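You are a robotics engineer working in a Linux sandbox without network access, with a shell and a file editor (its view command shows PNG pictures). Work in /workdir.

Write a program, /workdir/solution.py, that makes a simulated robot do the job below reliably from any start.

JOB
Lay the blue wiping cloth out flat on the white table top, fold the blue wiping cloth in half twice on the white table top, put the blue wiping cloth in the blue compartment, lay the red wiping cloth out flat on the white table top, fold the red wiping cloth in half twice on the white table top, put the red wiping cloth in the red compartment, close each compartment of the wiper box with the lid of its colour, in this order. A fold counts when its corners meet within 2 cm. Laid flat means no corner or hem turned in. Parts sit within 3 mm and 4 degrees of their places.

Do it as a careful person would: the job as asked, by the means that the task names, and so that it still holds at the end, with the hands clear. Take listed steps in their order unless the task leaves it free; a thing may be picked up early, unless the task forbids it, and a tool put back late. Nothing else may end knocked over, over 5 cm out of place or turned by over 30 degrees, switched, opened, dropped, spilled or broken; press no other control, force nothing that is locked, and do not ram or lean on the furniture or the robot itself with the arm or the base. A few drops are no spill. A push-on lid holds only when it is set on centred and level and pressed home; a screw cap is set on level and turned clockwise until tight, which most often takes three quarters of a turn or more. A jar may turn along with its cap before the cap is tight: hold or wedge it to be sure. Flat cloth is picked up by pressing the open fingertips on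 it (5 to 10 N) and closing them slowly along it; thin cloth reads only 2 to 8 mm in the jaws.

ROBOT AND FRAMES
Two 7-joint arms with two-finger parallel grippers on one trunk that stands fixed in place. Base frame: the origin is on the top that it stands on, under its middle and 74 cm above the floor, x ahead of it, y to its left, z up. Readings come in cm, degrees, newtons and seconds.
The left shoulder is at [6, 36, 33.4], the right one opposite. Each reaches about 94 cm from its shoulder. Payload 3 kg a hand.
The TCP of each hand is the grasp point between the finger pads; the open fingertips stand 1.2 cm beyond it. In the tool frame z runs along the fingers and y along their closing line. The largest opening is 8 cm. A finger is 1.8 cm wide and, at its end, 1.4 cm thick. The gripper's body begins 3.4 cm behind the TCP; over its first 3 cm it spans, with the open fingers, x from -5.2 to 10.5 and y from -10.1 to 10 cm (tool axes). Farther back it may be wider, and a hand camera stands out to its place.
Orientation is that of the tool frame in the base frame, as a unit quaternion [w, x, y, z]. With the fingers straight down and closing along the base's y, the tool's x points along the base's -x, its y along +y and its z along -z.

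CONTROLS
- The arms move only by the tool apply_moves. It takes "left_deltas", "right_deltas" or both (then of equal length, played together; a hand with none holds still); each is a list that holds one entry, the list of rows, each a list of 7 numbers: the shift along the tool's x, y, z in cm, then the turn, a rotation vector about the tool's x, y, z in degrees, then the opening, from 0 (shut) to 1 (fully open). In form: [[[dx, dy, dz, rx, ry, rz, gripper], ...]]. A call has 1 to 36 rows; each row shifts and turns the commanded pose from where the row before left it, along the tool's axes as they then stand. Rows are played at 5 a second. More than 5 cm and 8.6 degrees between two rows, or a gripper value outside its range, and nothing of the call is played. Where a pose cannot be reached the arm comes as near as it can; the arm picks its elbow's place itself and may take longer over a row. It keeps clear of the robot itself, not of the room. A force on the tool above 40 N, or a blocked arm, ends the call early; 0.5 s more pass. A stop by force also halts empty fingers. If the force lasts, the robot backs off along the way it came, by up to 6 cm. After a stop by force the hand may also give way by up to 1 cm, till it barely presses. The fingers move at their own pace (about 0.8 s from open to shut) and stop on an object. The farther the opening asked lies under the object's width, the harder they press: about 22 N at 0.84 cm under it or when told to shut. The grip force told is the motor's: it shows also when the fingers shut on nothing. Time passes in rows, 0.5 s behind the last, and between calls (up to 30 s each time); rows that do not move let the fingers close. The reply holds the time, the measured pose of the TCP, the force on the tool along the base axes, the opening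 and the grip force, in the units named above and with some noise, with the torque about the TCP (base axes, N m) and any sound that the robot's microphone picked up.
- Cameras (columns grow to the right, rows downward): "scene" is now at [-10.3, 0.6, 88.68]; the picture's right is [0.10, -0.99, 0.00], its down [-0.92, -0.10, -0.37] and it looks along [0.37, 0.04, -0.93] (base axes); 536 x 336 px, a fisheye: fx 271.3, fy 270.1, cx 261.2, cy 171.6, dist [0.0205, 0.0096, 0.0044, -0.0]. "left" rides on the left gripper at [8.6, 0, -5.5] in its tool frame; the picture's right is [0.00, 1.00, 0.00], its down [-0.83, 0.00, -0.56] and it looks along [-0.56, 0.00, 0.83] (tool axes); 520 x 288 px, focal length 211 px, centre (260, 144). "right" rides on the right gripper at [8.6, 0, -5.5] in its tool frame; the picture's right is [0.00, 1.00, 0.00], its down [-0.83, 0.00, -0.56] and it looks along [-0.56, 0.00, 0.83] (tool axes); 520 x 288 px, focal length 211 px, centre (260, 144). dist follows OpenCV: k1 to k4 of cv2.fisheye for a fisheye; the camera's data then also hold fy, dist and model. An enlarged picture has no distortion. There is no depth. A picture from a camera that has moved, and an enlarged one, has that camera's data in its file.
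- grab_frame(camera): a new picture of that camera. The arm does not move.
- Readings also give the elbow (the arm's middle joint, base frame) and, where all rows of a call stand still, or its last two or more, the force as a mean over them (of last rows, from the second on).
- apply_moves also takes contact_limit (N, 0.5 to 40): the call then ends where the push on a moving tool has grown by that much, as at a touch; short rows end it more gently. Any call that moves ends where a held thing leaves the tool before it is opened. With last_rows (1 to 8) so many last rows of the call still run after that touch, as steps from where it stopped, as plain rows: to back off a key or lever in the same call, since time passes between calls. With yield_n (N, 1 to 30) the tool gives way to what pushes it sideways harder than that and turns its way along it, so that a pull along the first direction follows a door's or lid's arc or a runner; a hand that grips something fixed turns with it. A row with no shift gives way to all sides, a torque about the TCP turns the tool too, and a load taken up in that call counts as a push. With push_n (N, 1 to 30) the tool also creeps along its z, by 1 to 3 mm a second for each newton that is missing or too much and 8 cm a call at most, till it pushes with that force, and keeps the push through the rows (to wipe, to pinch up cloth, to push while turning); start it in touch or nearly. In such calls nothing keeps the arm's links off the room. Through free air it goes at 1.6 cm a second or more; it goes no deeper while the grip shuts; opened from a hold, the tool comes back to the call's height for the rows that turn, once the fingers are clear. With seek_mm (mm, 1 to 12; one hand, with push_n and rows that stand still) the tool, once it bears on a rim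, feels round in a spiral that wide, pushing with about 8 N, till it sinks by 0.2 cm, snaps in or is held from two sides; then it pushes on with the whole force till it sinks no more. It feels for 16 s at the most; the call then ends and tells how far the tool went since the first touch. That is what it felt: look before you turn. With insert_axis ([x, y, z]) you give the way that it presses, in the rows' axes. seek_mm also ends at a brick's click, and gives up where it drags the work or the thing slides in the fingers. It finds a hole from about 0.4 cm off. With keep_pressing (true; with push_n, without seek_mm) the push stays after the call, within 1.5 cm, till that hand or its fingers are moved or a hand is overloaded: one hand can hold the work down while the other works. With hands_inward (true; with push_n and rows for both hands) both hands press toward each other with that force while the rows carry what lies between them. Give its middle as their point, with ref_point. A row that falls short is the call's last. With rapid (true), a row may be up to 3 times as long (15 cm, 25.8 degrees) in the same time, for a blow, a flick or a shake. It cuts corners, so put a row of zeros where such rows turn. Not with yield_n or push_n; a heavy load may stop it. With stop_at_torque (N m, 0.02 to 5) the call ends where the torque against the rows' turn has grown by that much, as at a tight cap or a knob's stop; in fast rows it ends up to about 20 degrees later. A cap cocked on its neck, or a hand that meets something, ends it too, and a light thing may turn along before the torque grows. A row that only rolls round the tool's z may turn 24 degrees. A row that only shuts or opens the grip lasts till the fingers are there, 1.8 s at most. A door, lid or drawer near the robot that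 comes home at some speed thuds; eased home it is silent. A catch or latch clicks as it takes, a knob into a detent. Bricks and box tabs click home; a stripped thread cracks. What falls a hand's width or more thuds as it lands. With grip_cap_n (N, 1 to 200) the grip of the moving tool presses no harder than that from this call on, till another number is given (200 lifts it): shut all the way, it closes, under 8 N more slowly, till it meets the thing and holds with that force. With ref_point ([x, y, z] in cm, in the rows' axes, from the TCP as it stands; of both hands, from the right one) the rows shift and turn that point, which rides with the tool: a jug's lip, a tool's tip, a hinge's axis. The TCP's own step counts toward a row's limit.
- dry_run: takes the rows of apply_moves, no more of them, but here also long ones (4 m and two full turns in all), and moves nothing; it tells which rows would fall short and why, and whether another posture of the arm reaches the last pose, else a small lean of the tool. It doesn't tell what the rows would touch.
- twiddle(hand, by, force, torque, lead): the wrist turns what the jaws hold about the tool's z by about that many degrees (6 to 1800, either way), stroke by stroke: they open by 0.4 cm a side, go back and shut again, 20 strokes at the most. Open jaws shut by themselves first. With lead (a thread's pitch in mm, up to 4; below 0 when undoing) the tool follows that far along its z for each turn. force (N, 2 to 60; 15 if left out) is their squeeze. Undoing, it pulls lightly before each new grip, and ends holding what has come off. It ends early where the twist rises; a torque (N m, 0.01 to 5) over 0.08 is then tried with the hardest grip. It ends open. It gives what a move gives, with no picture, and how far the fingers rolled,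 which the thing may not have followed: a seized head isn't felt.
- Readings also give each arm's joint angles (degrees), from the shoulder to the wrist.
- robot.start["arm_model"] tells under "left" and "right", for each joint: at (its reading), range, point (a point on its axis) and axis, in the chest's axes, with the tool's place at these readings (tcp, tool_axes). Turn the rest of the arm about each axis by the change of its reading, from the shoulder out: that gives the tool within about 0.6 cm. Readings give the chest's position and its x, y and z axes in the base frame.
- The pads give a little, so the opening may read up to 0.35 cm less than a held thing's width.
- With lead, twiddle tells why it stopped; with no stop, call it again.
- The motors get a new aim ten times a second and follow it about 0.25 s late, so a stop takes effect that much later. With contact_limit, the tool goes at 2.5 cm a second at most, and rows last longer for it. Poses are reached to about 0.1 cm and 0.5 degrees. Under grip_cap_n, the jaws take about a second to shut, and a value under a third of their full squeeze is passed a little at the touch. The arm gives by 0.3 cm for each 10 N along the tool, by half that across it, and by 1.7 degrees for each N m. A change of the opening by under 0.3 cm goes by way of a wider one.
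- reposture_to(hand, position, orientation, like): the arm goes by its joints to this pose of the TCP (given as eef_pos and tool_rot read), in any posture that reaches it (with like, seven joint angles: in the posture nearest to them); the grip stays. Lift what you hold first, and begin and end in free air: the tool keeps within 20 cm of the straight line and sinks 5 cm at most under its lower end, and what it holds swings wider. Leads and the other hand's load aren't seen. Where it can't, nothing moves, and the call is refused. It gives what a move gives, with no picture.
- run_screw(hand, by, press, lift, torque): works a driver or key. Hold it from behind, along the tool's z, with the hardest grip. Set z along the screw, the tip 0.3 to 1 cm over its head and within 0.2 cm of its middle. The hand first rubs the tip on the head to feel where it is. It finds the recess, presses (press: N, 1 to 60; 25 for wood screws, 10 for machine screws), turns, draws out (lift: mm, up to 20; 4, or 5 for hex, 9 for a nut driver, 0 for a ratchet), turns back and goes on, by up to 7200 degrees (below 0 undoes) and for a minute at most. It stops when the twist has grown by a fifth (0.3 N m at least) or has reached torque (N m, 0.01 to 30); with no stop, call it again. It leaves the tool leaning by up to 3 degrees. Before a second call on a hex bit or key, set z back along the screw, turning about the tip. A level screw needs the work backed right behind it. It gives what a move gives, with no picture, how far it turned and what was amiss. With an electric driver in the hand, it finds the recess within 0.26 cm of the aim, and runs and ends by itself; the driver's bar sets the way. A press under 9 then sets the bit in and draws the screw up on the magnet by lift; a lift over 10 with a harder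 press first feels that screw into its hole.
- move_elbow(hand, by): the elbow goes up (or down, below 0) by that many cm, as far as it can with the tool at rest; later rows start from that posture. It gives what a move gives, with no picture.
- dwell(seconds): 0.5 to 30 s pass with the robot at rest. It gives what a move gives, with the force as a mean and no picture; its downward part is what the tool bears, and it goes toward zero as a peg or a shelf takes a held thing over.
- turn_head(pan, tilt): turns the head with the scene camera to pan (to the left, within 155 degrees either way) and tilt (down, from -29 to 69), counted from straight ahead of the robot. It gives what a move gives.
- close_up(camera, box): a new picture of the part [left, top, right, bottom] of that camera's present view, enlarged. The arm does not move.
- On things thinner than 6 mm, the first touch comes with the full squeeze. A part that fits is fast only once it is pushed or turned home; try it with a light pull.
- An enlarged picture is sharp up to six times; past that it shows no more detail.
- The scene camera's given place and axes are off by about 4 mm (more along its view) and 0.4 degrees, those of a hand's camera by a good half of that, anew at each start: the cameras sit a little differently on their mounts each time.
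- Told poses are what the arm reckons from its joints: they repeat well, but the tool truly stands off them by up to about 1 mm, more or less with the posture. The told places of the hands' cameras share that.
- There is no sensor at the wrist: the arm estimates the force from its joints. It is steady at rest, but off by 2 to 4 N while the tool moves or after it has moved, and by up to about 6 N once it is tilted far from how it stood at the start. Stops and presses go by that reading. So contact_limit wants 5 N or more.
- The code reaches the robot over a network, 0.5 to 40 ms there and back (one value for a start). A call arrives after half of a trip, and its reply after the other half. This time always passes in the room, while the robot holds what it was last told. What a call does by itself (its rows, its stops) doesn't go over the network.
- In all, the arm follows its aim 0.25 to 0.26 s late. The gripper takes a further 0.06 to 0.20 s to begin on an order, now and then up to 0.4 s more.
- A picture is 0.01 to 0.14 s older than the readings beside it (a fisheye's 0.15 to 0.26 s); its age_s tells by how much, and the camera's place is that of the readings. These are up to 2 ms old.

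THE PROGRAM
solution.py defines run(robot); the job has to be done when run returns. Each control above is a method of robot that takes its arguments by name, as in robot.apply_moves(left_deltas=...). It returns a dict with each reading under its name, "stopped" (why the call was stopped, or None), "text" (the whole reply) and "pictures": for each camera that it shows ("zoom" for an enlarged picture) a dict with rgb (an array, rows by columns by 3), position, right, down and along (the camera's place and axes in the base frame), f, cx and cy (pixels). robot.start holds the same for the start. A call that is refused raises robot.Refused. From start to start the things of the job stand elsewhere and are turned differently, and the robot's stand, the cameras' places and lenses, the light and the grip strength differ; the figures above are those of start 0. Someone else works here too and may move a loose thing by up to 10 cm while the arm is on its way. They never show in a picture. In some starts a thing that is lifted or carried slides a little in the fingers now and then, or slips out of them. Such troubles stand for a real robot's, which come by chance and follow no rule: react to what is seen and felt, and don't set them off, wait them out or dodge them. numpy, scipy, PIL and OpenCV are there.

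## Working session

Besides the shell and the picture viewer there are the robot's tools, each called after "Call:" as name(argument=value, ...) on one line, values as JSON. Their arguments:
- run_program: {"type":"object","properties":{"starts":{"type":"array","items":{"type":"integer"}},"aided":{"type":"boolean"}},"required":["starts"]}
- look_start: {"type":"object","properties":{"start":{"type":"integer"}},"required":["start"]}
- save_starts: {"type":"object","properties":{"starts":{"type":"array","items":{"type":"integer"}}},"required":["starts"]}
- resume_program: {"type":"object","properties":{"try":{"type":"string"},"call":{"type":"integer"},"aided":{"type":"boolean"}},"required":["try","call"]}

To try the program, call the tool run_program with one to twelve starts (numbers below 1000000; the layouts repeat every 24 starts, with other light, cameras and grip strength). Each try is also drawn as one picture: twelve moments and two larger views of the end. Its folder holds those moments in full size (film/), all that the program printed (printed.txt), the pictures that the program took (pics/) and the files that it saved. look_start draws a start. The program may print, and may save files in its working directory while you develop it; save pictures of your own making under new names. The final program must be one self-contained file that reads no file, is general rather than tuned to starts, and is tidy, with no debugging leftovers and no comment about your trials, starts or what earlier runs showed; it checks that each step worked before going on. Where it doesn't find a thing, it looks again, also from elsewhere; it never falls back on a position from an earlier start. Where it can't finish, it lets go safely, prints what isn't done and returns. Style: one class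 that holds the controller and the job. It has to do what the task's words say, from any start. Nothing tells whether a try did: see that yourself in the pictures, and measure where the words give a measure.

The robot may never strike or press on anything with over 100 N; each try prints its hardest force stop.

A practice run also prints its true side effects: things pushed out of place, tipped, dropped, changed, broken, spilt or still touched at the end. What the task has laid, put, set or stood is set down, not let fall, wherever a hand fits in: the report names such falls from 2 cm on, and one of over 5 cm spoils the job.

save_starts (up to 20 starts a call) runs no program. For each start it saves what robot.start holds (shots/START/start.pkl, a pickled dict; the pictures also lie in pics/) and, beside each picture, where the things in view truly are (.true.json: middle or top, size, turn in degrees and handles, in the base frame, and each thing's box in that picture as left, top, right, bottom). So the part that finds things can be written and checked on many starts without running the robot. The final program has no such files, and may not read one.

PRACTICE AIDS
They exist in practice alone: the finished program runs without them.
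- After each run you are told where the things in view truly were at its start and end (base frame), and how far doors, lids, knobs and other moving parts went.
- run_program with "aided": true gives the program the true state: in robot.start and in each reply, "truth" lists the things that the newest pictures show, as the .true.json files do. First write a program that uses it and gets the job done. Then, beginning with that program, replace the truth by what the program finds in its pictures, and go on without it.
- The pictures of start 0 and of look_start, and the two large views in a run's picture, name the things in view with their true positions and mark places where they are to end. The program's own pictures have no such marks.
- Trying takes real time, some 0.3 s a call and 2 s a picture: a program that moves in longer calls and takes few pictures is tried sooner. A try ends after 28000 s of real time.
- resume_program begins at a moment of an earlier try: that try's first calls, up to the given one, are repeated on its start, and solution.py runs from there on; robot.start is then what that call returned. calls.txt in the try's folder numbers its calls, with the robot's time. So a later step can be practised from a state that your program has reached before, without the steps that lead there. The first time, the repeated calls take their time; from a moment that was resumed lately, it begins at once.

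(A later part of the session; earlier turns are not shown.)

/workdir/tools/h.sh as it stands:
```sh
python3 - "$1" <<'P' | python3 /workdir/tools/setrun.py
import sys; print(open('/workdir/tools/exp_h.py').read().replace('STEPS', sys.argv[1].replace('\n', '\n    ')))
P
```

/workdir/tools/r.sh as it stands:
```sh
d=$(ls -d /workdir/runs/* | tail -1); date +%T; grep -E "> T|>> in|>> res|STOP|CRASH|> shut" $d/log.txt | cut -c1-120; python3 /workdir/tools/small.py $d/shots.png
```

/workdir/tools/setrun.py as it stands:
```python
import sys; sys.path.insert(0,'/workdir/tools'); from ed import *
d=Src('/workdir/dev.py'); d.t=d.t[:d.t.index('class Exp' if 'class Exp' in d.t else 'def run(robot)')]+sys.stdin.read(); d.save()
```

```bash
cd /workdir && ls runs | sed 's/_start.*//' | uniq -c | awk '{printf "%s:%s ", $2,$1}'; echo; ls runs/077*; cat tools/exp_page.py | cut -c1-220; cat tools/exp_par.py | cut -c1-220; cat tools/kin.py | head -40
```

```text
003:1 004:4 005:1 006:1 007:1 008:1 009:1 010:1 011:1 012:1 013:1 014:1 015:1 016:1 017:1 018:1 019:6 020:8 021:1 022:1 023:1 024:1 025:1 026:12 027:1 028:1 029:1 030:6 031:1 032:1 033:1 034:1 035:1 036:1 037:1 038:1 039:1 040:12 041:1 042:1 043:1 044:1 045:1 046:1 047:1 048:1 049:1 050:1 051:12 052:1 053:1 054:1 055:1 056:1 057:12 058:1 059:1 060:12 061:12 062:1 063:1 064:1 065:1 066:1 067:1 068:12 069:1 070:1 071:1 072:1 073:1 074:1 075:1 076:1 077:1 
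calls.txt
film
film.png
log.txt
pics
printed.txt
shots.png
solution.py
def run(robot):
    P = dict(gap=3.6, inside=2.8, reach=(5.4, 6.4), over=0, lean=25, endz=2.9, sweep=2.6, dirn=1); P.update(PARAMS)
    s = Dev(robot); s.park(); s.survey(); col = P.get('col', 'blue'); c = s.find_cloth(col); q = s.rectangle(c, (6, 3))
    crease = q.axes[1] * np.sign(q.axes[1][1]); L = -across(crease) * P['dirn']
    C = lambda: np.array(s.truth[col + ' wiping cloth']['own_corners'])
    c0 = C(); far = c0[np.argsort(c0[:, :2] @ L)[2:]].mean(0)[:2]
    rel = lambda: R(np.c_[(C()[:, :2] - far) @ L, (C()[:, :2] - far) @ crease, C()[:, 2]])
    def look(h='right'):
        z = s.call('close_up', camera=h, box=[150, 100, 370, 288])['pictures']['zoom']
        s.n += 1; cv2.imwrite('z%02d.png' % s.n, z['rgb'][::-1, ::-1, ::-1]); s.log('>>', s.width('right'), s.width('left'), rel())
    splay = 18; end = q.middle - 14.7 * L
    side = {h: P['reach'][h == 'left'] * SIDE[h] * crease for h in HANDS}
    g = {h: s.grasp_pose(h, end + side[h] + (P['inside'] - P['gap'] / 2) * L, L, bearing(crease) - 90 - 90 * SIDE[h], splay * SIDE[h] * crease - P.get('tip', 0) * L, P['gap']) for h in HANDS}
    s.travel(g); sh = np.mean([s.cloth_shift(h, c)[1] for h in HANDS], 0); end = end + sh
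    s.move({h: [pose(g[h][:2] + sh, 5), pose(z=2.45)] for h in HANDS}, step=3)
    s.press(HANDS, P.get('F', 8))
    s.move({h: [pose(end + side[h] + P['inside'] * L, s.aim[h][2] - P['gap'] / 2 * np.radians(P.get('tip', 0)), gap=0)] for h in HANDS}, step=0.25); look()
    path = lambda pts: {h: [pose(end + side[h] + a * L, z, lean=l * L + splay * SIDE[h] * crease, gap=gp) for a, z, l, gp in pts] for h in HANDS}
    a0, a1 = P['inside'], 29.4 - P['inside'] + P['over']; ln = P['lean']
    s.move(path([(a0, 2.5, 0, 0), (6, 7, 0, 0), (11, 10, 5, 0), (16, 11, 10, 0)]), step=2); look()
    s.move(path([(21, 9, 20, 0), (a1 - 1.5, 5.5, ln, 0), (a1, P['endz'], ln, 0)]), step=1.5); look()
    s.move(path([(a1 + 0.5, P['endz'] + 0.3, ln, 3.2)]), step=0.3, hold=1); look()
    s.move(path([(a1 + 3, P['sweep'] + 0.2, 10, 3.2), (a1 + 7, P['sweep'], 0, 3.2)]), step=1.2); look()
    s.park(); s.find_cloth(col); s.log('>>', rel())
class Exp(Dev):
    trial = 0
    def rows(s, hands, gaps, rises=0, slides=0):
        n = len(gaps); rises = np.linspace(0, rises, n + 1)[1:]; slides = np.linspace(0, slides, n + 1)[1:]
        return s.move({h: [pose(s.aim[h][:2] + d * SIDE[h] * s.crease, s.aim[h][2] + r, gap=min(g, s.aim[h][6])) for g, r, d in zip(gaps, rises, slides)] for h in hands})
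    def to(s, hands, gap, rise=0, slide=0, rep=1, st=0.55):
        g0 = max(s.aim[h][6] for h in hands); n = max(1, int(abs(g0 - gap) / st)); return s.rows(hands, np.repeat(np.linspace(g0, gap, n + 1)[1:], rep), rise, slide)
    def shot(s, hands):
        s.shots += tuple(cv2.resize(s.call('close_up', camera=h, box=[185, 138, 335, 278])['pictures']['zoom']['rgb'], (225, 210), interpolation=cv2.INTER_AREA) for h in hands)
        cv2.imwrite('t%d.png' % s.trial, (255 * (np.hstack(s.shots)[:, :, ::-1] / 255) ** 0.6).astype(np.uint8))
    def look(s, name, hands=('left',)):
        s.shot(hands); D = (s.corners() - s.c0)[s.order, :2]
        s.log('> T', name, s.width('right'), s.width('left'), R(D @ across(s.crease)), R(D @ s.crease))
    def line(s, hand, end, span):
        xy = s.position(hand)[:2]; L = across(s.crease); t = np.arange(-9.5, 9.5, .05)
        v = s.mark_cloth(s.top_view(s.picture(hand), xy - 10, xy + 10, 20, 0.3), s.folding)
        pts = xy + t[:, None] * L - SIDE[hand] * np.linspace(-0.3, 1.2, 8)[:, None, None] * s.crease
        tint = cv2.GaussianBlur(s.sample(v, s.tint(v, s.folding), pts).mean(0)[None], (0, 0), 2)[0]; m = s.sample(v, v.mask, pts).mean(0) > 0.5
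        exp = end * ((end * t[m]).max() - 4.8) if end else span[1]
        ok = np.abs(t - exp) < span[0]
        return xy + t[ok][tint[ok].argmin()] * L
    def fold(s, cloth, layers):
        if layers == 1: return super().fold(cloth, 1)
        rng = np.random.default_rng(); s.folding = cloth.colour
        shape = s.rectangle(cloth, (6, 3)); s.crease = cr = shape.axes[1] * np.sign(shape.axes[1][1]); L = across(cr)
        s.c0 = s.corners(); s.order = np.lexsort((-s.c0[:, 2], (s.c0[:, :2] - shape.middle) @ L > 0))
        for end in (0, 1, -1):
            name = rng.choice(list(VAR)); P = dict(gap=(3.7, 3.7), first=1.6, total=(6, 6), ease=1.0, up=0, rise=0.4, floor=0, splay=16, reach=(6.1, 6.1), F=10, mid=1.3); P.update(VAR[name])
            s.trial += 1; s.shots = (); s.c0 = s.corners(); s.log('>> trial', s.trial, name, end)
            off = end * ((end * (s.c0[:, :2] - shape.middle) @ L).max() - 6)
            g = {h: s.grasp_pose(h, shape.middle + off * L + SIDE[h] * r * cr, L, bearing(cr) - 90 - 90 * SIDE[h], P['splay'] * SIDE[h] * cr, gap) for h, r, gap in zip(HANDS, P['reach'], P['gap'])}
            if any(v is None for v in g.values()) or not s.travel(g, 7): break
            spots = {h: s.line(h, end, (1.5, 0)) - end * L for h in HANDS}
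            s.move({h: [pose(xy, 4.4), pose(z=2.4)] for h, xy in spots.items()}, step=3, hold=1)
            s.press(spots, 1.6, P['F']); z0 = {h: s.position(h)[2] for h in HANDS}
            s.to(HANDS, P['first']); s.look('first')
            s.move({h: [pose(z=z0[h] + 0.7), pose(gap=P['first'] + total - gap)] for h, total, gap in zip(HANDS, P['total'], P['gap'])})
            s.press(spots, 1.6, P['F']); s.to(HANDS, 2.2); s.look('second')
            s.to(HANDS, P['ease'] or P['mid'])
            if P['ease']: s.move({h: [pose(z=s.position(h)[2] + P['up'])] for h in HANDS})
            s.to(HANDS, P['floor'], P['rise'], st=0.32); s.move({h: [pose()] for h in HANDS}); s.look('shut')
            s.move({h: [pose(z=z0[h] + 1.6)] for h in HANDS}, step=0.7); s.look('lifted')
            s.move({h: [pose(z=z0[h] + 0.6), pose(gap=4), pose(z=7)] for h in HANDS}, step=1.5)
        s.folding = None; s.done += 1
        if s.done >= DONE or s.state['time_s'] > s.cap - 130: raise TimeoutError
        return True
    done = 0
    def stow(s, pad): return False
VAR = VARS
def run(robot):
    s = Exp(robot); s.cap = CAP
    try: s.run()
    except TimeoutError: pass
import pickle, numpy as np
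from scipy.spatial.transform import Rotation as Rot
from scipy.optimize import least_squares
M=pickle.load(open('/workdir/shots/0/start.pkl','rb'))['arm_model']
def down(yaw=0.0, tilt=0.0):
    return Rot.from_euler('z', yaw, degrees=True) * Rot.from_quat([0, 1, 0, 0]) * Rot.from_euler('y', tilt, degrees=True)
def fk(h,q):
    m=M[h]; R=np.eye(3); t=np.zeros(3); pts=[]
    for a,p,ax,qq in zip(m['at'],m['point'],m['axis'],q):
        pts.append(R@p+t+[0,0,33.4])
        Q=Rot.from_rotvec(np.array(ax)*np.radians(qq-a)).as_matrix()
        t=R@(p-Q@p)+t; R=R@Q
    return R@m['tcp']+t+[0,0,33.4], R@np.array(m['tool_axes']).T, np.array(pts)
def ik(h,p,R):
    m=M[h]; lo,hi=np.array(m['range']).T; lo=lo.copy(); hi=hi.copy(); lo[6]=-400; hi[6]=400
    sg=1 if h=='right' else -1
    az=np.degrees(np.arctan2(p[1]+36*sg,p[0]-6))
    x=R.apply([0,1,0]); yaw=np.degrees(np.arctan2(x[1],x[0]))-90
    q7=(sg*(az-yaw)+45+180)%360-180-45
    def f(q):
        a,B,_=fk(h,q)
        return np.r_[a-p,Rot.from_matrix(B@R.as_matrix().T).as_rotvec(degrees=True),0.003*q[2]]
    r=least_squares(f,[sg*az,10,0,135,0,40,q7],bounds=(lo,hi))
    return r.x,np.abs(r.fun[:6]).max(),fk(h,r.x)[2]
if __name__=='__main__':
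    np.set_printoptions(precision=0,suppress=True)
    for z in (1.5,7,15,30,48):
        for r in (18,23,28,33,38,76,80):
            print(z,r,end=': ')
            for t in ((0,15,25,35) if r<50 else (0,-15)):
                q,e,P=ik('right',np.array([6+r,-36,z]),down(0,t))
                print('t%d'%t,q[[1,2,3,5]],'x%.0f'%P[2][0],'X' if e>.1 else '',end=' | ')
            print()
```

```bash
cd /workdir && for r in 041 042 043 044 045 046 047 048 049 050 052 053 054 055 056 058 059 062 063 064 072 073 074 075 076 077; do d=$(ls -d runs/${r}_* | head -1); echo "$r $(grep -v '^\s*$' $d/solution.py | tail -1 | sed "s/s.look('[^']*');//g" | cut -c1-230)"; grep -hE ">> in|>> res" $d/log.txt | cut -c1-130; done; python3 -c "import mujoco; print(mujoco.__version__)"; nproc; python3 -c "import numba" ; which gcc g++ cc clang
```

```text
041     s.log('>> end xy %.1f' % np.linalg.norm(X[:, None, :2] - X[:, :2], axis=2).max(), R(X))
042         s.log('>> end xy %.1f' % np.linalg.norm(X[:, None, :2] - X[:, :2], axis=2).max(), R(X))
043         s.log('>> end xy %.1f' % np.linalg.norm(X[:, None, :2] - X[:, :2], axis=2).max(), R(X))
044     except TimeoutError: pass
[42 290|286] >> inbox True [9.1,8.1] open 0.27 top 3.5 pair 1.7 all 2.4 [[55.2,30.6,1.1],[55.4,32.0,1.7],[56.6,32.4,0.5],[55.6,30.
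045     except TimeoutError: pass
046         s.log('>> end xy %.1f' % np.linalg.norm(X[:, None, :2] - X[:, :2], axis=2).max(), R(X))
047         s.log('>> end xy %.1f' % np.linalg.norm(X[:, None, :2] - X[:, :2], axis=2).max(), R(X))
048         s.log('>> end xy %.1f' % np.linalg.norm(X[:, None, :2] - X[:, :2], axis=2).max(), R(X))
049     s.folds0 = 1; s.rounds = 2; s.accept = True; s.put_away('blue', None)
[41 285|190] >> inbox False [9.6,8.3] open 0.26 top 2.1 pair 1.3 all 1.8 [[55.9,31.5,1.0],[55.8,31.6,1.6],[56.8,32.6,0.5],[56.0,31
050     s.folds0 = 1; s.rounds = 1; s.accept = True; s.put_away('blue', None)
052     s.folds0 = 1; s.rounds = 2; s.accept = True; s.smooth = lambda *a: 0; s.put_away('blue', None)
[65 283|203] >> inbox True [8.3,9.2] open 0.26 top 2.6 pair 1.2 all 1.7 [[53.9,30.9,1.2],[54.1,31.9,1.7],[55.2,31.8,0.5],[54.2,31.
053     s.log('>> in', s.width('right'), s.width('left'), R(14.9 - np.hypot(c[:, 0], c[:, 2])), 'y', R(c[:, 1]))
[21 227|65] >> in 0.93 0.51 [0.4,-0.2,-0.1,-0.2] y [1.3,1.0,0.1,0.1]
054     s.log('>> in', s.width('right'), s.width('left'), R(14.9 - np.hypot(c[:, 0], c[:, 2])), 'y', R(c[:, 1]))
[21 232|90] >> in 0.96 0.45 [0.5,0.0,1.2,0.4] y [1.0,0.7,1.1,0.2]
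055     s.log('>> in', s.width('right'), s.width('left'), R(14.9 - np.hypot(c[:, 0], c[:, 2])), 'y', R(c[:, 1]))
[21 227|74] >> in 0.36 0.36 [0.3,-0.1,0.1,0.4] y [1.2,0.9,0.9,0.9]
056     s.log('>> in', s.width('right'), s.width('left'), R(14.9 - np.hypot(c[:, 0], c[:, 2])), 'y', R(c[:, 1]))
[21 226|69] >> in 0.33 0.24 [0.7,-0.2,0.4,0.3] y [1.5,1.1,1.4,0.7]
058     except TimeoutError: pass
059     begin(5.4, 18, (6.2, 5.0)); s.to(HANDS, 2.8); up(.15, .3);  s.to(Rh, 0, .3);  up(1.5, None);  up(2.7, None);  s.to(Lh, 1.55); s.to(Lh, 0.56, 0, 1.3, 3);  s.to(Lh, 0, rep=2);  hang()
[23 238|98] >> in 0.45 0.24 [1.1,-2.0,1.4,-2.0] y [-1.1,-6.1,0.1,-6.9]
062     s.press({'left': s.aim['left'][:2].copy()}, 1.5, 10);  s.to(HANDS, 2.2);  s.to(HANDS, 1.0);  s.to(HANDS, 0);  hang()
[27 232|87] >> in 0.39 0.24 [0.7,-1.4,0.5,-1.5] y [0.1,-3.6,0.6,-3.2]
063     s.press({'left': s.aim['left'][:2].copy()}, 1.5, 10);  s.to(HANDS, 2.2);  s.to(HANDS, 1.0);  s.to(HANDS, 0);  up(1.5, 1.5);  hang()
[27 235|93] >> in 0.36 0.21 [0.9,-3.1,0.4,-3.1] y [-0.1,-6.0,-0.8,-7.7]
064     begin((5.2,8));  s.to(HANDS,5);  s.to(HANDS,3);  s.to(HANDS,1.8);  s.to(HANDS,1.0);  s.to(HANDS,0,0.4);  up(1.5,1.5);  hang(); lay()
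[22 232|90] >> in 0.3 0.39 [2.8,1.5,2.2,1.7] y [2.5,1.8,1.4,0.5]
[29 246|132] >> res [[-0.5,1.0,-0.7,0.0],[1.0,-0.1,0.0,-1.1],[0.5,0.4,0.1,0.3]]
072     begin((6,3.7)); s.to(Lh,2);  s.to(Lh,.9); shut(Lh);  s.to(Lh,3.7);  again(6.2,Lh);  s.to(HANDS,4.5);  s.to(HANDS,2.8);  s.to(HANDS,1.3);  shut();  up(1.5,1.5);  hang()
[30 238|93] >> in 0.33 0.39 [2.1,0.1,1.9,0.3] y [2.2,0.9,0.5,-0.5]
073     begin((8,3.7)); s.to(Lh,1.2);  s.to(Lh,3.7); up(None,.1); s.to(Lh,8); s.press({h: s.aim[h][:2].copy() for h in Lh},1.6,10);  s.to(HANDS,5.5);  s.to(HANDS,1.6);  up(.35,.35); shut();  up(1.5,1.5);  hang()
[26 254|148] >> in 0.39 0.39 [2.4,0.6,1.8,0.9] y [1.6,0.7,1.6,0.8]
074     begin((7.5,3.7)); s.to(Lh,1.5); say('1.5'); s.to(Lh,3.7); up(None,.1); opn(7.5); prs(); say('wide'); s.to(HANDS,1.8);  up(None,.12); s.to(Lh,3.6);  prs(); s.to(Lh,1.8);  shut(); say('shut'); up(1.5,1.5);  hang()
[27 251|128] >> in 0.45 0.36 [2.1,0.3,1.7,0.6] y [1.1,-0.3,1.1,-0.2]
075     l = G('left', 13, 8, 16); l[2] = 5; s.travel({'right': G('right', -1, 8), 'left': l}); s.box = [160, 0, 360, 160]; down(Rh);  s.to(Rh,6);  s.to(Rh,4);  s.to(Rh,1.6);  shut(Rh);  up(1.5,None);  up(3,None);  up(.3,None); opn(4,R
076     l = G('left', 10.5, 8, 22); l[2] = 5.5; s.travel({'right': G('right', 0, 8, 20), 'left': l}); down(Rh);  s.to(Rh,6);  s.to(Rh,4);  s.to(Rh,1.6);  shut(Rh);  up(1.5,None);  up(3,None);  up(.6,None); opn(3,Rh); s.look('open')
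077     begin((5.6,4.4),20,(3.8,6.2)); s.to(Rh,4.4); s.to(HANDS,2.2);  s.to(Rh,1.2); shut(Rh); up(None,.8); opn(5);  up(1.5,1.2);  up(3,1.5);  up(4.5,2);  s.to(Lh,1.5);  shut(); hang()
[26 248|131] >> in 0.9 0.33 [1.9,-0.6,1.7,-0.4] y [-1.4,-3.1,-2.0,-3.1]
3.10.0
2Traceback (most recent call last):
  File "<string>", line 1, in <module>
    import numba
ModuleNotFoundError: No module named 'numba'
which: no gcc in (/usr/local/sbin:/usr/local/bin:/usr/sbin:/usr/bin:/sbin:/bin)
which: no g++ in (/usr/local/sbin:/usr/local/bin:/usr/sbin:/usr/bin:/sbin:/bin)
which: no cc in (/usr/local/sbin:/usr/local/bin:/usr/sbin:/usr/bin:/sbin:/bin)
which: no clang in (/usr/local/sbin:/usr/local/bin:/usr/sbin:/usr/bin:/sbin:/bin)
```

```bash
cd /workdir && python3 tools/small.py runs/076*/shots.png; cat tools/small.py; grep -E "> T|>> in" runs/076*/log.txt | cut -c1-140; ls runs/076*/film
```

```text
import sys,cv2
im=cv2.imread(sys.argv[1]); cv2.imwrite('/workdir/view/s.png',cv2.resize(im,None,fx=.7,fy=.7,interpolation=cv2.INTER_AREA))
[7 213|11] > T 8 7.98 8.01 [0.0,0.0,0.0,0.1] [0.0,0.0,0.0,0.1]
[9 217|20] > T 6 5.97 8.01 [0.8,0.8,-1.0,-0.9] [-0.1,-0.1,0.1,0.1]
[11 219|27] > T 4 3.9 8.01 [1.8,1.8,-1.9,-1.8] [-0.2,-0.0,0.1,0.1]
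[13 222|36] > T 1.6 1.56 8.01 [2.7,2.4,-2.8,-1.7] [-0.3,-0.3,-0.3,0.1]
[15 224|42] > T 0 0.3 8.01 [2.9,2.5,-3.0,-1.8] [-0.5,-0.4,-0.4,-0.0]
[17 225|47] > T up 0.3 8.01 [2.7,2.2,-3.0,-1.8] [-0.5,-0.5,-0.2,0.0]
[19 226|53] > T up3 0.3 8.01 [3.3,2.6,-3.6,-2.3] [-0.4,-0.5,-0.2,0.1]
[22 229|62] > T open 3.0 8.01 [2.6,2.1,-3.0,-1.7] [-0.5,-0.6,-0.1,0.1]
00_204s.png
01_204s.png
02_206s.png
03_206s.png
04_206s.png
05_206s.png
06_219s.png
07_219s.png
08_219s.png
09_219s.png
10_229s.png
11_229s.png
```

```bash
cd /workdir && for r in 057 060 061; do d=$(ls -d runs/${r}_* | head -1); echo $r; grep -E "^VAR|variants" $d/solution.py | tail -1 | cut -c1-700; done; cat tools/par.py | cut -c1-200; python3 tools/par.py 061 | cut -c1-150 | head -60
```

```text
057
    s = Dev(robot); s.cap = 680; s.accept = True; s.variants = [(5.4, 3.2, 0.25), (5.4, 3.45, 0.18)]; s.bites = (6.2, 7.0)
060
VAR = dict(S=dict(gap=(3.8,3.4)),G6=dict(),G6e=dict(ease=1.0,rise=0.4),G64=dict(gap=(3.8,6.4)))
061
VAR = dict(T1=dict(),T2=dict(first=2.3,total=(5.4,6.1)),T3=dict(first=1.0,total=(5.6,6.3)))
import sys,glob,cv2,numpy as np
rows=[]
for d in sorted(sum((glob.glob(f'/workdir/runs/{r}_*') for r in sys.argv[1:]),[])):
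    for l in open(d+'/log.txt'):
        t=l.split()
        if '>> trial' in l: rows.append([t[5],d.split('start')[1]+'.'+t[4],d+'/t%s.png'%t[4]])
        if '> aim' in l: rows[-1]+=['aim',t[4]]
        if '> T' in l: rows[-1]+=['|',*t[5:8]]
rows=sorted(r for r in rows if len(r)>16); ims=[]
for r in rows:
    print(*r[:2],*r[3:]); im=cv2.imread(r[2]); cv2.putText(im,r[0]+' '+r[1],(3,14),0,.5,(0,0,255),2); ims.append(im)
W=max(i.shape[1] for i in ims); n=1900//W; ims=[np.pad(i,((0,3),(0,W+6-i.shape[1]),(0,0))) for i in ims]; ims+=[ims[0]*0]*(-len(ims)%n)
R=[np.hstack(ims[i:i+n]) for i in range(0,len(ims),n)]
for k in range(0,len(R),7): cv2.imwrite('/workdir/view/p%d.png'%(k//7),np.vstack(R[k:k+7]))
T1 1019.2 | 1.6 1.57 [0.0,0.0,-1.1,-0.5] | 2.17 2.13 [0.0,0.0,-1.1,-0.4] | 0.46 1.09 [-0.2,-0.1,-1.5,-0.7] | 0.46 1.09 [-0.2,-0.1,-1.9,-1.0]
T1 1023.1 | 1.54 1.54 [0.8,0.6,-1.1,-0.9] | 2.13 2.13 [1.4,0.9,-1.5,-1.3] | 0.32 0.27 [2.5,1.1,-2.0,-1.7] | 0.32 0.27 [2.8,1.1,-2.1,-1.7]
T1 1023.2 | 1.57 1.59 [0.0,-0.1,-1.2,-1.1] | 2.0 2.13 [-0.1,-0.1,-1.1,-0.8] | 0.46 0.24 [-0.1,-0.1,-1.8,-0.6] | 0.46 0.24 [-0.1,-0.1,-2.0,-0.6]
T1 2403.1 | 1.45 1.51 [0.9,0.8,-1.2,-0.9] | 2.21 2.15 [1.5,1.1,-1.6,-1.0] | 0.43 0.29 [1.8,1.0,-2.8,-1.1] | 0.43 0.29 [2.0,1.0,-3.0,-1.1]
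T1 2403.2 | 1.57 1.57 [0.0,0.0,-1.3,-1.3] | 2.19 2.23 [0.6,0.6,-0.7,-0.8] | 0.39 0.43 [1.1,1.1,-1.2,-1.3] | 0.39 0.43 [1.1,1.1,-1.5,-1.6]
T1 2411.1 | 1.48 1.62 [1.2,1.1,-1.1,-1.2] | 2.03 2.09 [1.9,1.9,-1.8,-1.8] | 0.29 0.99 [2.6,2.3,-1.6,-1.6] | 0.29 0.99 [2.8,2.4,-1.6,-1.6]
T1 2433.1 | 1.39 1.48 [1.0,0.9,-1.1,-1.1] | 2.11 2.2 [1.3,1.0,-1.8,-1.5] | 0.29 0.25 [1.2,0.5,-2.2,-1.5] | 0.29 0.25 [1.5,0.6,-2.2,-1.6]
T1 2433.2 | 1.91 1.87 [-0.1,-0.1,-1.0,-0.6] | 2.18 2.12 [-0.1,-0.1,-1.4,-0.6] | 0.43 0.36 [0.0,0.0,-2.3,-1.2] | 0.43 0.31 [0.0,0.0,-2.8,-1.8]
T1 2441.1 | 1.6 1.53 [1.0,0.9,-1.2,-1.3] | 2.12 2.06 [1.5,1.5,-1.9,-1.9] | 0.54 0.95 [2.1,2.3,-2.0,-2.0] | 0.54 0.95 [2.2,2.4,-2.0,-2.0]
T2 2403.3 | 2.29 2.23 [0.6,0.7,0.4,0.3] | 2.13 2.17 [1.5,1.3,-0.2,-0.1] | 0.18 0.94 [1.6,0.6,-0.6,-0.6] | 0.18 0.94 [1.8,-0.0,-0.6,-0.6]
T2 2410.1 | 2.28 2.31 [0.6,0.6,-0.7,-0.8] | 2.15 2.21 [1.6,1.4,-2.0,-1.9] | 0.43 0.46 [2.8,1.8,-3.5,-2.6] | 0.43 0.46 [3.0,1.8,-3.6,-2.7]
T2 2410.2 | 2.24 2.31 [0.0,0.0,-0.7,-0.6] | 2.08 2.08 [0.0,0.0,-1.1,-1.0] | 0.43 1.02 [0.0,-0.1,-1.3,-1.2] | 0.43 1.02 [0.0,-0.1,-1.8,-1.5]
T2 2410.3 | 2.28 2.31 [0.6,0.7,0.0,0.0] | 2.24 2.24 [1.3,1.1,0.1,0.1] | 0.17 0.36 [2.8,1.1,0.3,0.2] | 0.17 0.36 [2.7,1.3,0.3,0.2]
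T2 2411.3 | 2.29 2.2 [0.8,0.8,0.3,0.3] | 2.2 2.15 [1.1,1.1,1.0,0.5] | 0.0 0.26 [1.3,0.4,1.1,0.6] | 0.0 0.26 [1.7,0.1,1.1,0.6]
T2 2417.1 | 2.29 2.26 [0.6,0.7,-0.8,-0.7] | 2.16 2.13 [1.8,1.8,-2.0,-2.0] | 0.39 0.49 [4.0,2.3,-2.7,-2.2] | 0.39 0.49 [4.0,2.6,-3.0,-2.2]
T3 1019.1 | 0.94 0.92 [1.4,1.3,-1.5,-1.5] | 2.17 2.15 [1.7,1.7,-2.1,-2.0] | 0.49 0.36 [2.8,2.4,-3.0,-2.8] | 0.48 0.36 [3.0,2.6,-3.2,-2.9]
T3 1019.3 | 0.87 0.97 [1.1,0.1,0.0,0.0] | 2.16 2.21 [1.1,-0.4,0.1,0.1] | 0.53 0.32 [3.0,-0.5,0.1,-0.0] | 0.53 0.3 [2.6,-0.7,0.1,-0.0]
T3 1023.3 | 1.03 0.89 [1.4,1.1,-0.3,-0.6] | 2.19 2.16 [0.8,0.5,-0.9,-1.3] | 0.32 0.41 [1.3,1.2,-1.6,-1.9] | 0.3 0.41 [1.6,1.5,-1.6,-1.9]
T3 2411.2 | 0.93 0.99 [0.0,0.0,-1.5,-1.4] | 2.23 2.23 [-0.4,-0.4,-0.8,-0.7] | 0.0 0.23 [-0.7,-0.6,-2.3,-0.9] | 0.0 0.23 [-0.7,-0.6,-2.3,-0.8]
T3 2433.3 | 0.88 0.95 [-0.9,-0.4,-0.3,-0.3] | 2.21 2.2 [-1.7,-1.2,-1.0,-1.0] | 0.32 0.0 [-1.5,-1.2,-1.7,-1.7] | 0.31 0.0 [-1.5,-1.2,-1.7,-1.7]
T3 2441.2 | 0.94 0.92 [0.0,0.0,-1.4,-0.8] | 2.14 2.14 [0.0,-0.1,-1.6,-0.6] | 0.19 0.26 [-0.1,-0.2,-4.7,0.3] | 0.19 0.26 [-0.1,-0.2,-3.5,0.2]
T3 2441.3 | 0.97 0.87 [0.9,1.3,0.0,0.1] | 2.45 2.23 [-0.1,0.5,0.1,0.1] | 0.44 0.39 [0.7,1.3,-0.2,-0.1] | 0.44 0.39 [1.3,1.7,-0.3,-0.2]
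```

```bash
cd /workdir && bash tools/h.sh "begin((8,3.7)); s.to(Lh,1.8); say('pre'); s.to(Lh,3.7); up(None,.1); opn(8); prs(); say('wide'); s.to(HANDS,6.8); s.to(Rh,1.6); up(.3,None); shut(Rh); s.look('R'); up(3,None); s.look('Rup'); s.to(Lh,5); s.look('5'); s.to(Lh,3.4); s.look('3.4'); s.to(Lh,1.8); s.look('1.8'); up(None,.3); shut(Lh); s.look('shut'); up(3,3); hang(); lay()"
```

```text
(no output)
```

Call:
resume_program(try="040_start3", call=97, aided=true)

```text
start 3: the program crashed; ended at 252 s after 32 calls; force stops 0; side effects: wiper blue is still touched; picture: runs/078_start3/film.png
truly, at the start (base frame, cm): blue wiping cloth middle [48.5, -15.3, 1.8], its own corners [[47.1, -16.9, 0.1], [41.3, -9.3, 3.0], [44.9, -18.1, 5.2], [58.4, -21.1, 0.1]], 25% lying open; white table top top [19.5, 11.0, 0.0], turned 90.0 degrees; blue compartment top [48.3, 39.0, 0.4], turned 90.0 degrees; red wiping cloth middle [22.5, -16.7, 1.5], its own corners [[23.2, -27.4, 0.1], [26.2, -18.1, 0.1], [31.3, -6.5, 0.1], [14.7, -11.4, 0.1]], 32% lying open; red compartment top [28.7, 39.0, 0.4], turned 90.0 degrees; blue lid middle [14.7, 65.6, 1.8], turned 129.0 degrees; red lid middle [48.7, 61.6, 1.8], turned 94.0 degrees
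truly, at the end (base frame, cm): blue wiping cloth middle [41.5, -2.6, 13.5], its own corners [[46.8, 1.5, 6.2], [48.2, 1.3, 8.1], [46.0, 3.0, 7.0], [45.9, 2.7, 7.0]], 9% lying open; white table top top [19.5, 11.0, 0.0], turned 90.0 degrees; blue compartment top [48.3, 39.0, 0.4], turned 90.0 degrees; red wiping cloth middle [47.6, -47.1, 2.2], its own corners [[45.8, -52.2, 0.1], [52.6, -44.9, 0.1], [56.3, -51.2, 0.5], [48.3, -45.9, 0.2]], 19% lying open; red compartment top [28.7, 39.0, 0.4], turned 90.0 degrees; blue lid middle [14.7, 65.6, 1.8], turned 129.0 degrees; red lid middle [48.7, 61.6, 1.8], turned 94.0 degrees; wiper box middle [38.5, 39.0, 2.5], turned 90.0 degrees
Traceback (most recent call last):
  File "solution.py", line 1157, in run
    begin((8,3.7)); s.to(Lh,1.8); say('pre'); s.to(Lh,3.7); up(None,.1); opn(8); prs(); say('wide'); s.to(HANDS,6.8); s.to(Rh,1.6); up(.3,None); shut(Rh); s.look('R'); up(3,None); s.look('Rup'); s.to(Lh,5); s.look('5'); s.to(Lh,3.4); s.look('3.4'); s.to(Lh,1.8); s.look('1.8'); up(None,.3); shut(Lh); s.look('shut'); up(3,3); hang(); lay()
                                                                                                                                                                                                                                                                                                                                              ~~~^^
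  File "solution.py", line 1156, in lay
    s.draw_in(13, 3, s.lane, s.splay); s.park(); s.find_cloth(col); c = s.corners()[order]; c[:, :2] -= c[:, :2].mean(0); s.log('>> res', R(c.T))
    ~~~~~~~~~^^^^^^^^^^^^^^^^^^^^^^^^
  File "solution.py", line 578, in draw_in
    if self.carry_pair(above, splay) and self.lead_pair(stations, splay, step=2.5) and self.holding(HANDS):
       ~~~~~~~~~~~~~~~^^^^^^^^^^^^^^
  File "solution.py", line 1095, in carry_pair
    if s.folding and s.layers == 2: s.drawn('up')
                     ^^^^^^^^
AttributeError: 'Exp' object has no attribute 'layers'
```

```bash
cd /workdir && bash tools/r.sh
```

```text
01:44:48
[7 216|22] > T pre 7.98 1.53 [1.0,0.7,-1.3,-0.9] 1.67 6.3
[12 221|42] > T wide 7.98 7.98 [0.2,0.0,-0.6,-0.2] 1.65 8.1
[17 231|74] > T R 0.39 6.81 [0.8,0.8,-1.3,-1.1] [-1.7,-1.7,-0.8,-0.9]
[19 233|80] > T Rup 0.39 6.81 [0.9,0.9,-1.5,-1.1] [-2.0,-2.1,-1.2,-1.3]
[21 240|103] > T 5 0.39 5.01 [1.7,1.6,-2.3,-1.9] [-1.6,-1.7,-0.7,-0.9]
[23 243|113] > T 3.4 0.39 3.36 [2.4,2.3,-3.1,-2.7] [-1.1,-1.1,-0.1,-0.2]
[25 245|121] > T 1.8 0.39 1.77 [3.2,3.1,-3.8,-3.3] [-0.6,-0.6,0.7,0.4]
[28 248|128] > T shut 0.39 0.48 [5.1,3.4,-3.5,-3.1] [0.1,-0.5,0.4,0.2]
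[32 252|144] >> in 0.39 0.48 [3.2,1.4,2.2,2.2] y [2.1,1.2,1.5,1.3]
```

View /workdir/view/s.png

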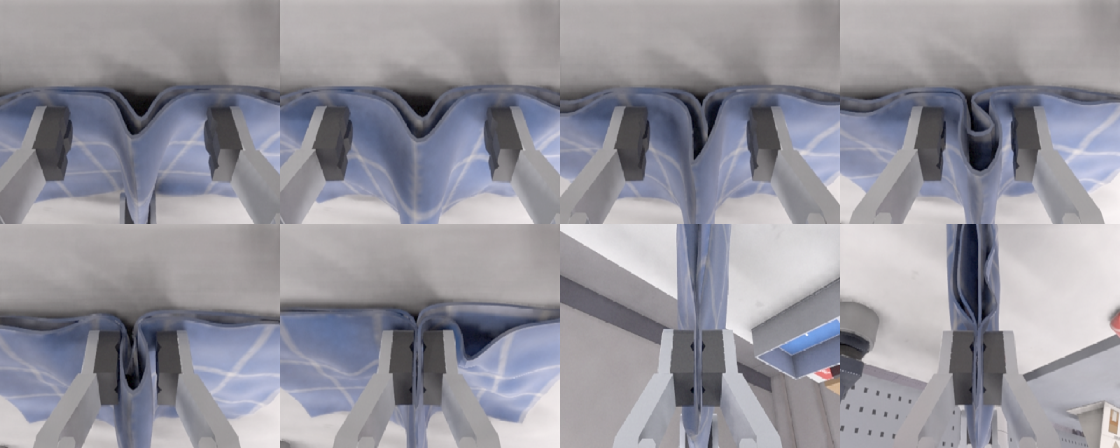

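```bash
cd /workdir && sed -i 's/^    folding = None$/    folding = None; layers = 0/' dev.py && bash tools/h.sh "begin((8,3.7)); s.to(Lh,1.8); say('pre'); s.to(Lh,3.7); up(None,.1); opn(8); prs(); say('wide'); s.to(HANDS,6.8); s.to(Rh,1.6); s.look('R'); s.to(Lh,5); s.look('5'); s.to(Lh,3.4); s.look('3.4'); s.to(Lh,1.6); s.look('1.6'); up(.3,.3); shut(); s.look('shut'); up(1.5,1.5); hang(); lay()"
```

```text
(no output)
```

Call:
resume_program(try="040_start3", call=97, aided=true)

```text
start 3: the program ran to its end; ended at 264 s after 37 calls; force stops 0; side effects: none; picture: runs/079_start3/film.png
truly, at the start (base frame, cm): blue wiping cloth middle [48.5, -15.3, 1.8], its own corners [[47.1, -16.9, 0.1], [41.3, -9.3, 3.0], [44.9, -18.1, 5.2], [58.4, -21.1, 0.1]], 25% lying open; white table top top [19.5, 11.0, 0.0], turned 90.0 degrees; blue compartment top [48.3, 39.0, 0.4], turned 90.0 degrees; red wiping cloth middle [22.5, -16.7, 1.5], its own corners [[23.2, -27.4, 0.1], [26.2, -18.1, 0.1], [31.3, -6.5, 0.1], [14.7, -11.4, 0.1]], 32% lying open; red compartment top [28.7, 39.0, 0.4], turned 90.0 degrees; blue lid middle [14.7, 65.6, 1.8], turned 129.0 degrees; red lid middle [48.7, 61.6, 1.8], turned 94.0 degrees
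truly, at the end (base frame, cm): blue wiping cloth middle [49.8, -3.7, 0.5], its own corners [[57.4, 2.9, 0.6], [56.9, 3.2, 1.1], [56.1, 3.6, 0.1], [57.1, 2.7, 0.1]], 26% lying open; white table top top [19.5, 11.0, 0.0], turned 90.0 degrees; blue compartment top [48.3, 39.0, 0.4], turned 90.0 degrees; red wiping cloth middle [47.6, -47.1, 2.2], its own corners [[45.8, -52.2, 0.1], [52.6, -44.9, 0.1], [56.3, -51.2, 0.5], [48.3, -45.9, 0.2]], 19% lying open; red compartment top [28.7, 39.0, 0.4], turned 90.0 degrees; blue lid middle [14.7, 65.6, 1.8], turned 129.0 degrees; red lid middle [48.7, 61.6, 1.8], turned 94.0 degrees; wiper box middle [38.5, 39.0, 2.5], turned 90.0 degrees
```

```bash
cd /workdir && bash tools/r.sh
```

```text
01:49:06
[9 217|26] > T pre 7.98 1.68 [0.8,0.7,-1.3,-1.1] 1.66 8.4
[14 222|50] > T wide 7.98 7.98 [-0.2,-0.4,-0.7,-0.5] 1.67 7.9
[17 234|92] > T R 1.53 6.81 [0.4,0.4,-1.5,-1.1] [-2.0,-2.0,-0.6,-0.7]
[19 236|101] > T 5 1.53 5.04 [1.0,1.0,-2.3,-2.1] [-1.3,-1.3,0.1,0.1]
[21 239|111] > T 3.4 1.53 3.42 [1.7,1.7,-3.0,-2.8] [-0.7,-0.7,0.7,0.6]
[23 241|119] > T 1.6 1.53 1.65 [2.5,2.5,-3.9,-3.7] [-0.2,-0.2,1.2,1.2]
[26 244|131] > T shut 0.39 0.42 [3.1,3.0,-3.1,-2.9] [0.3,0.2,0.8,0.8]
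[30 248|149] >> in 0.39 0.42 [2.7,1.6,2.2,2.2] y [2.0,1.5,1.8,1.4]
[37 264|203] >> res [[0.0,0.5,-0.8,0.2],[0.1,-0.2,0.5,-0.4],[1.1,0.6,0.1,0.1]]
```

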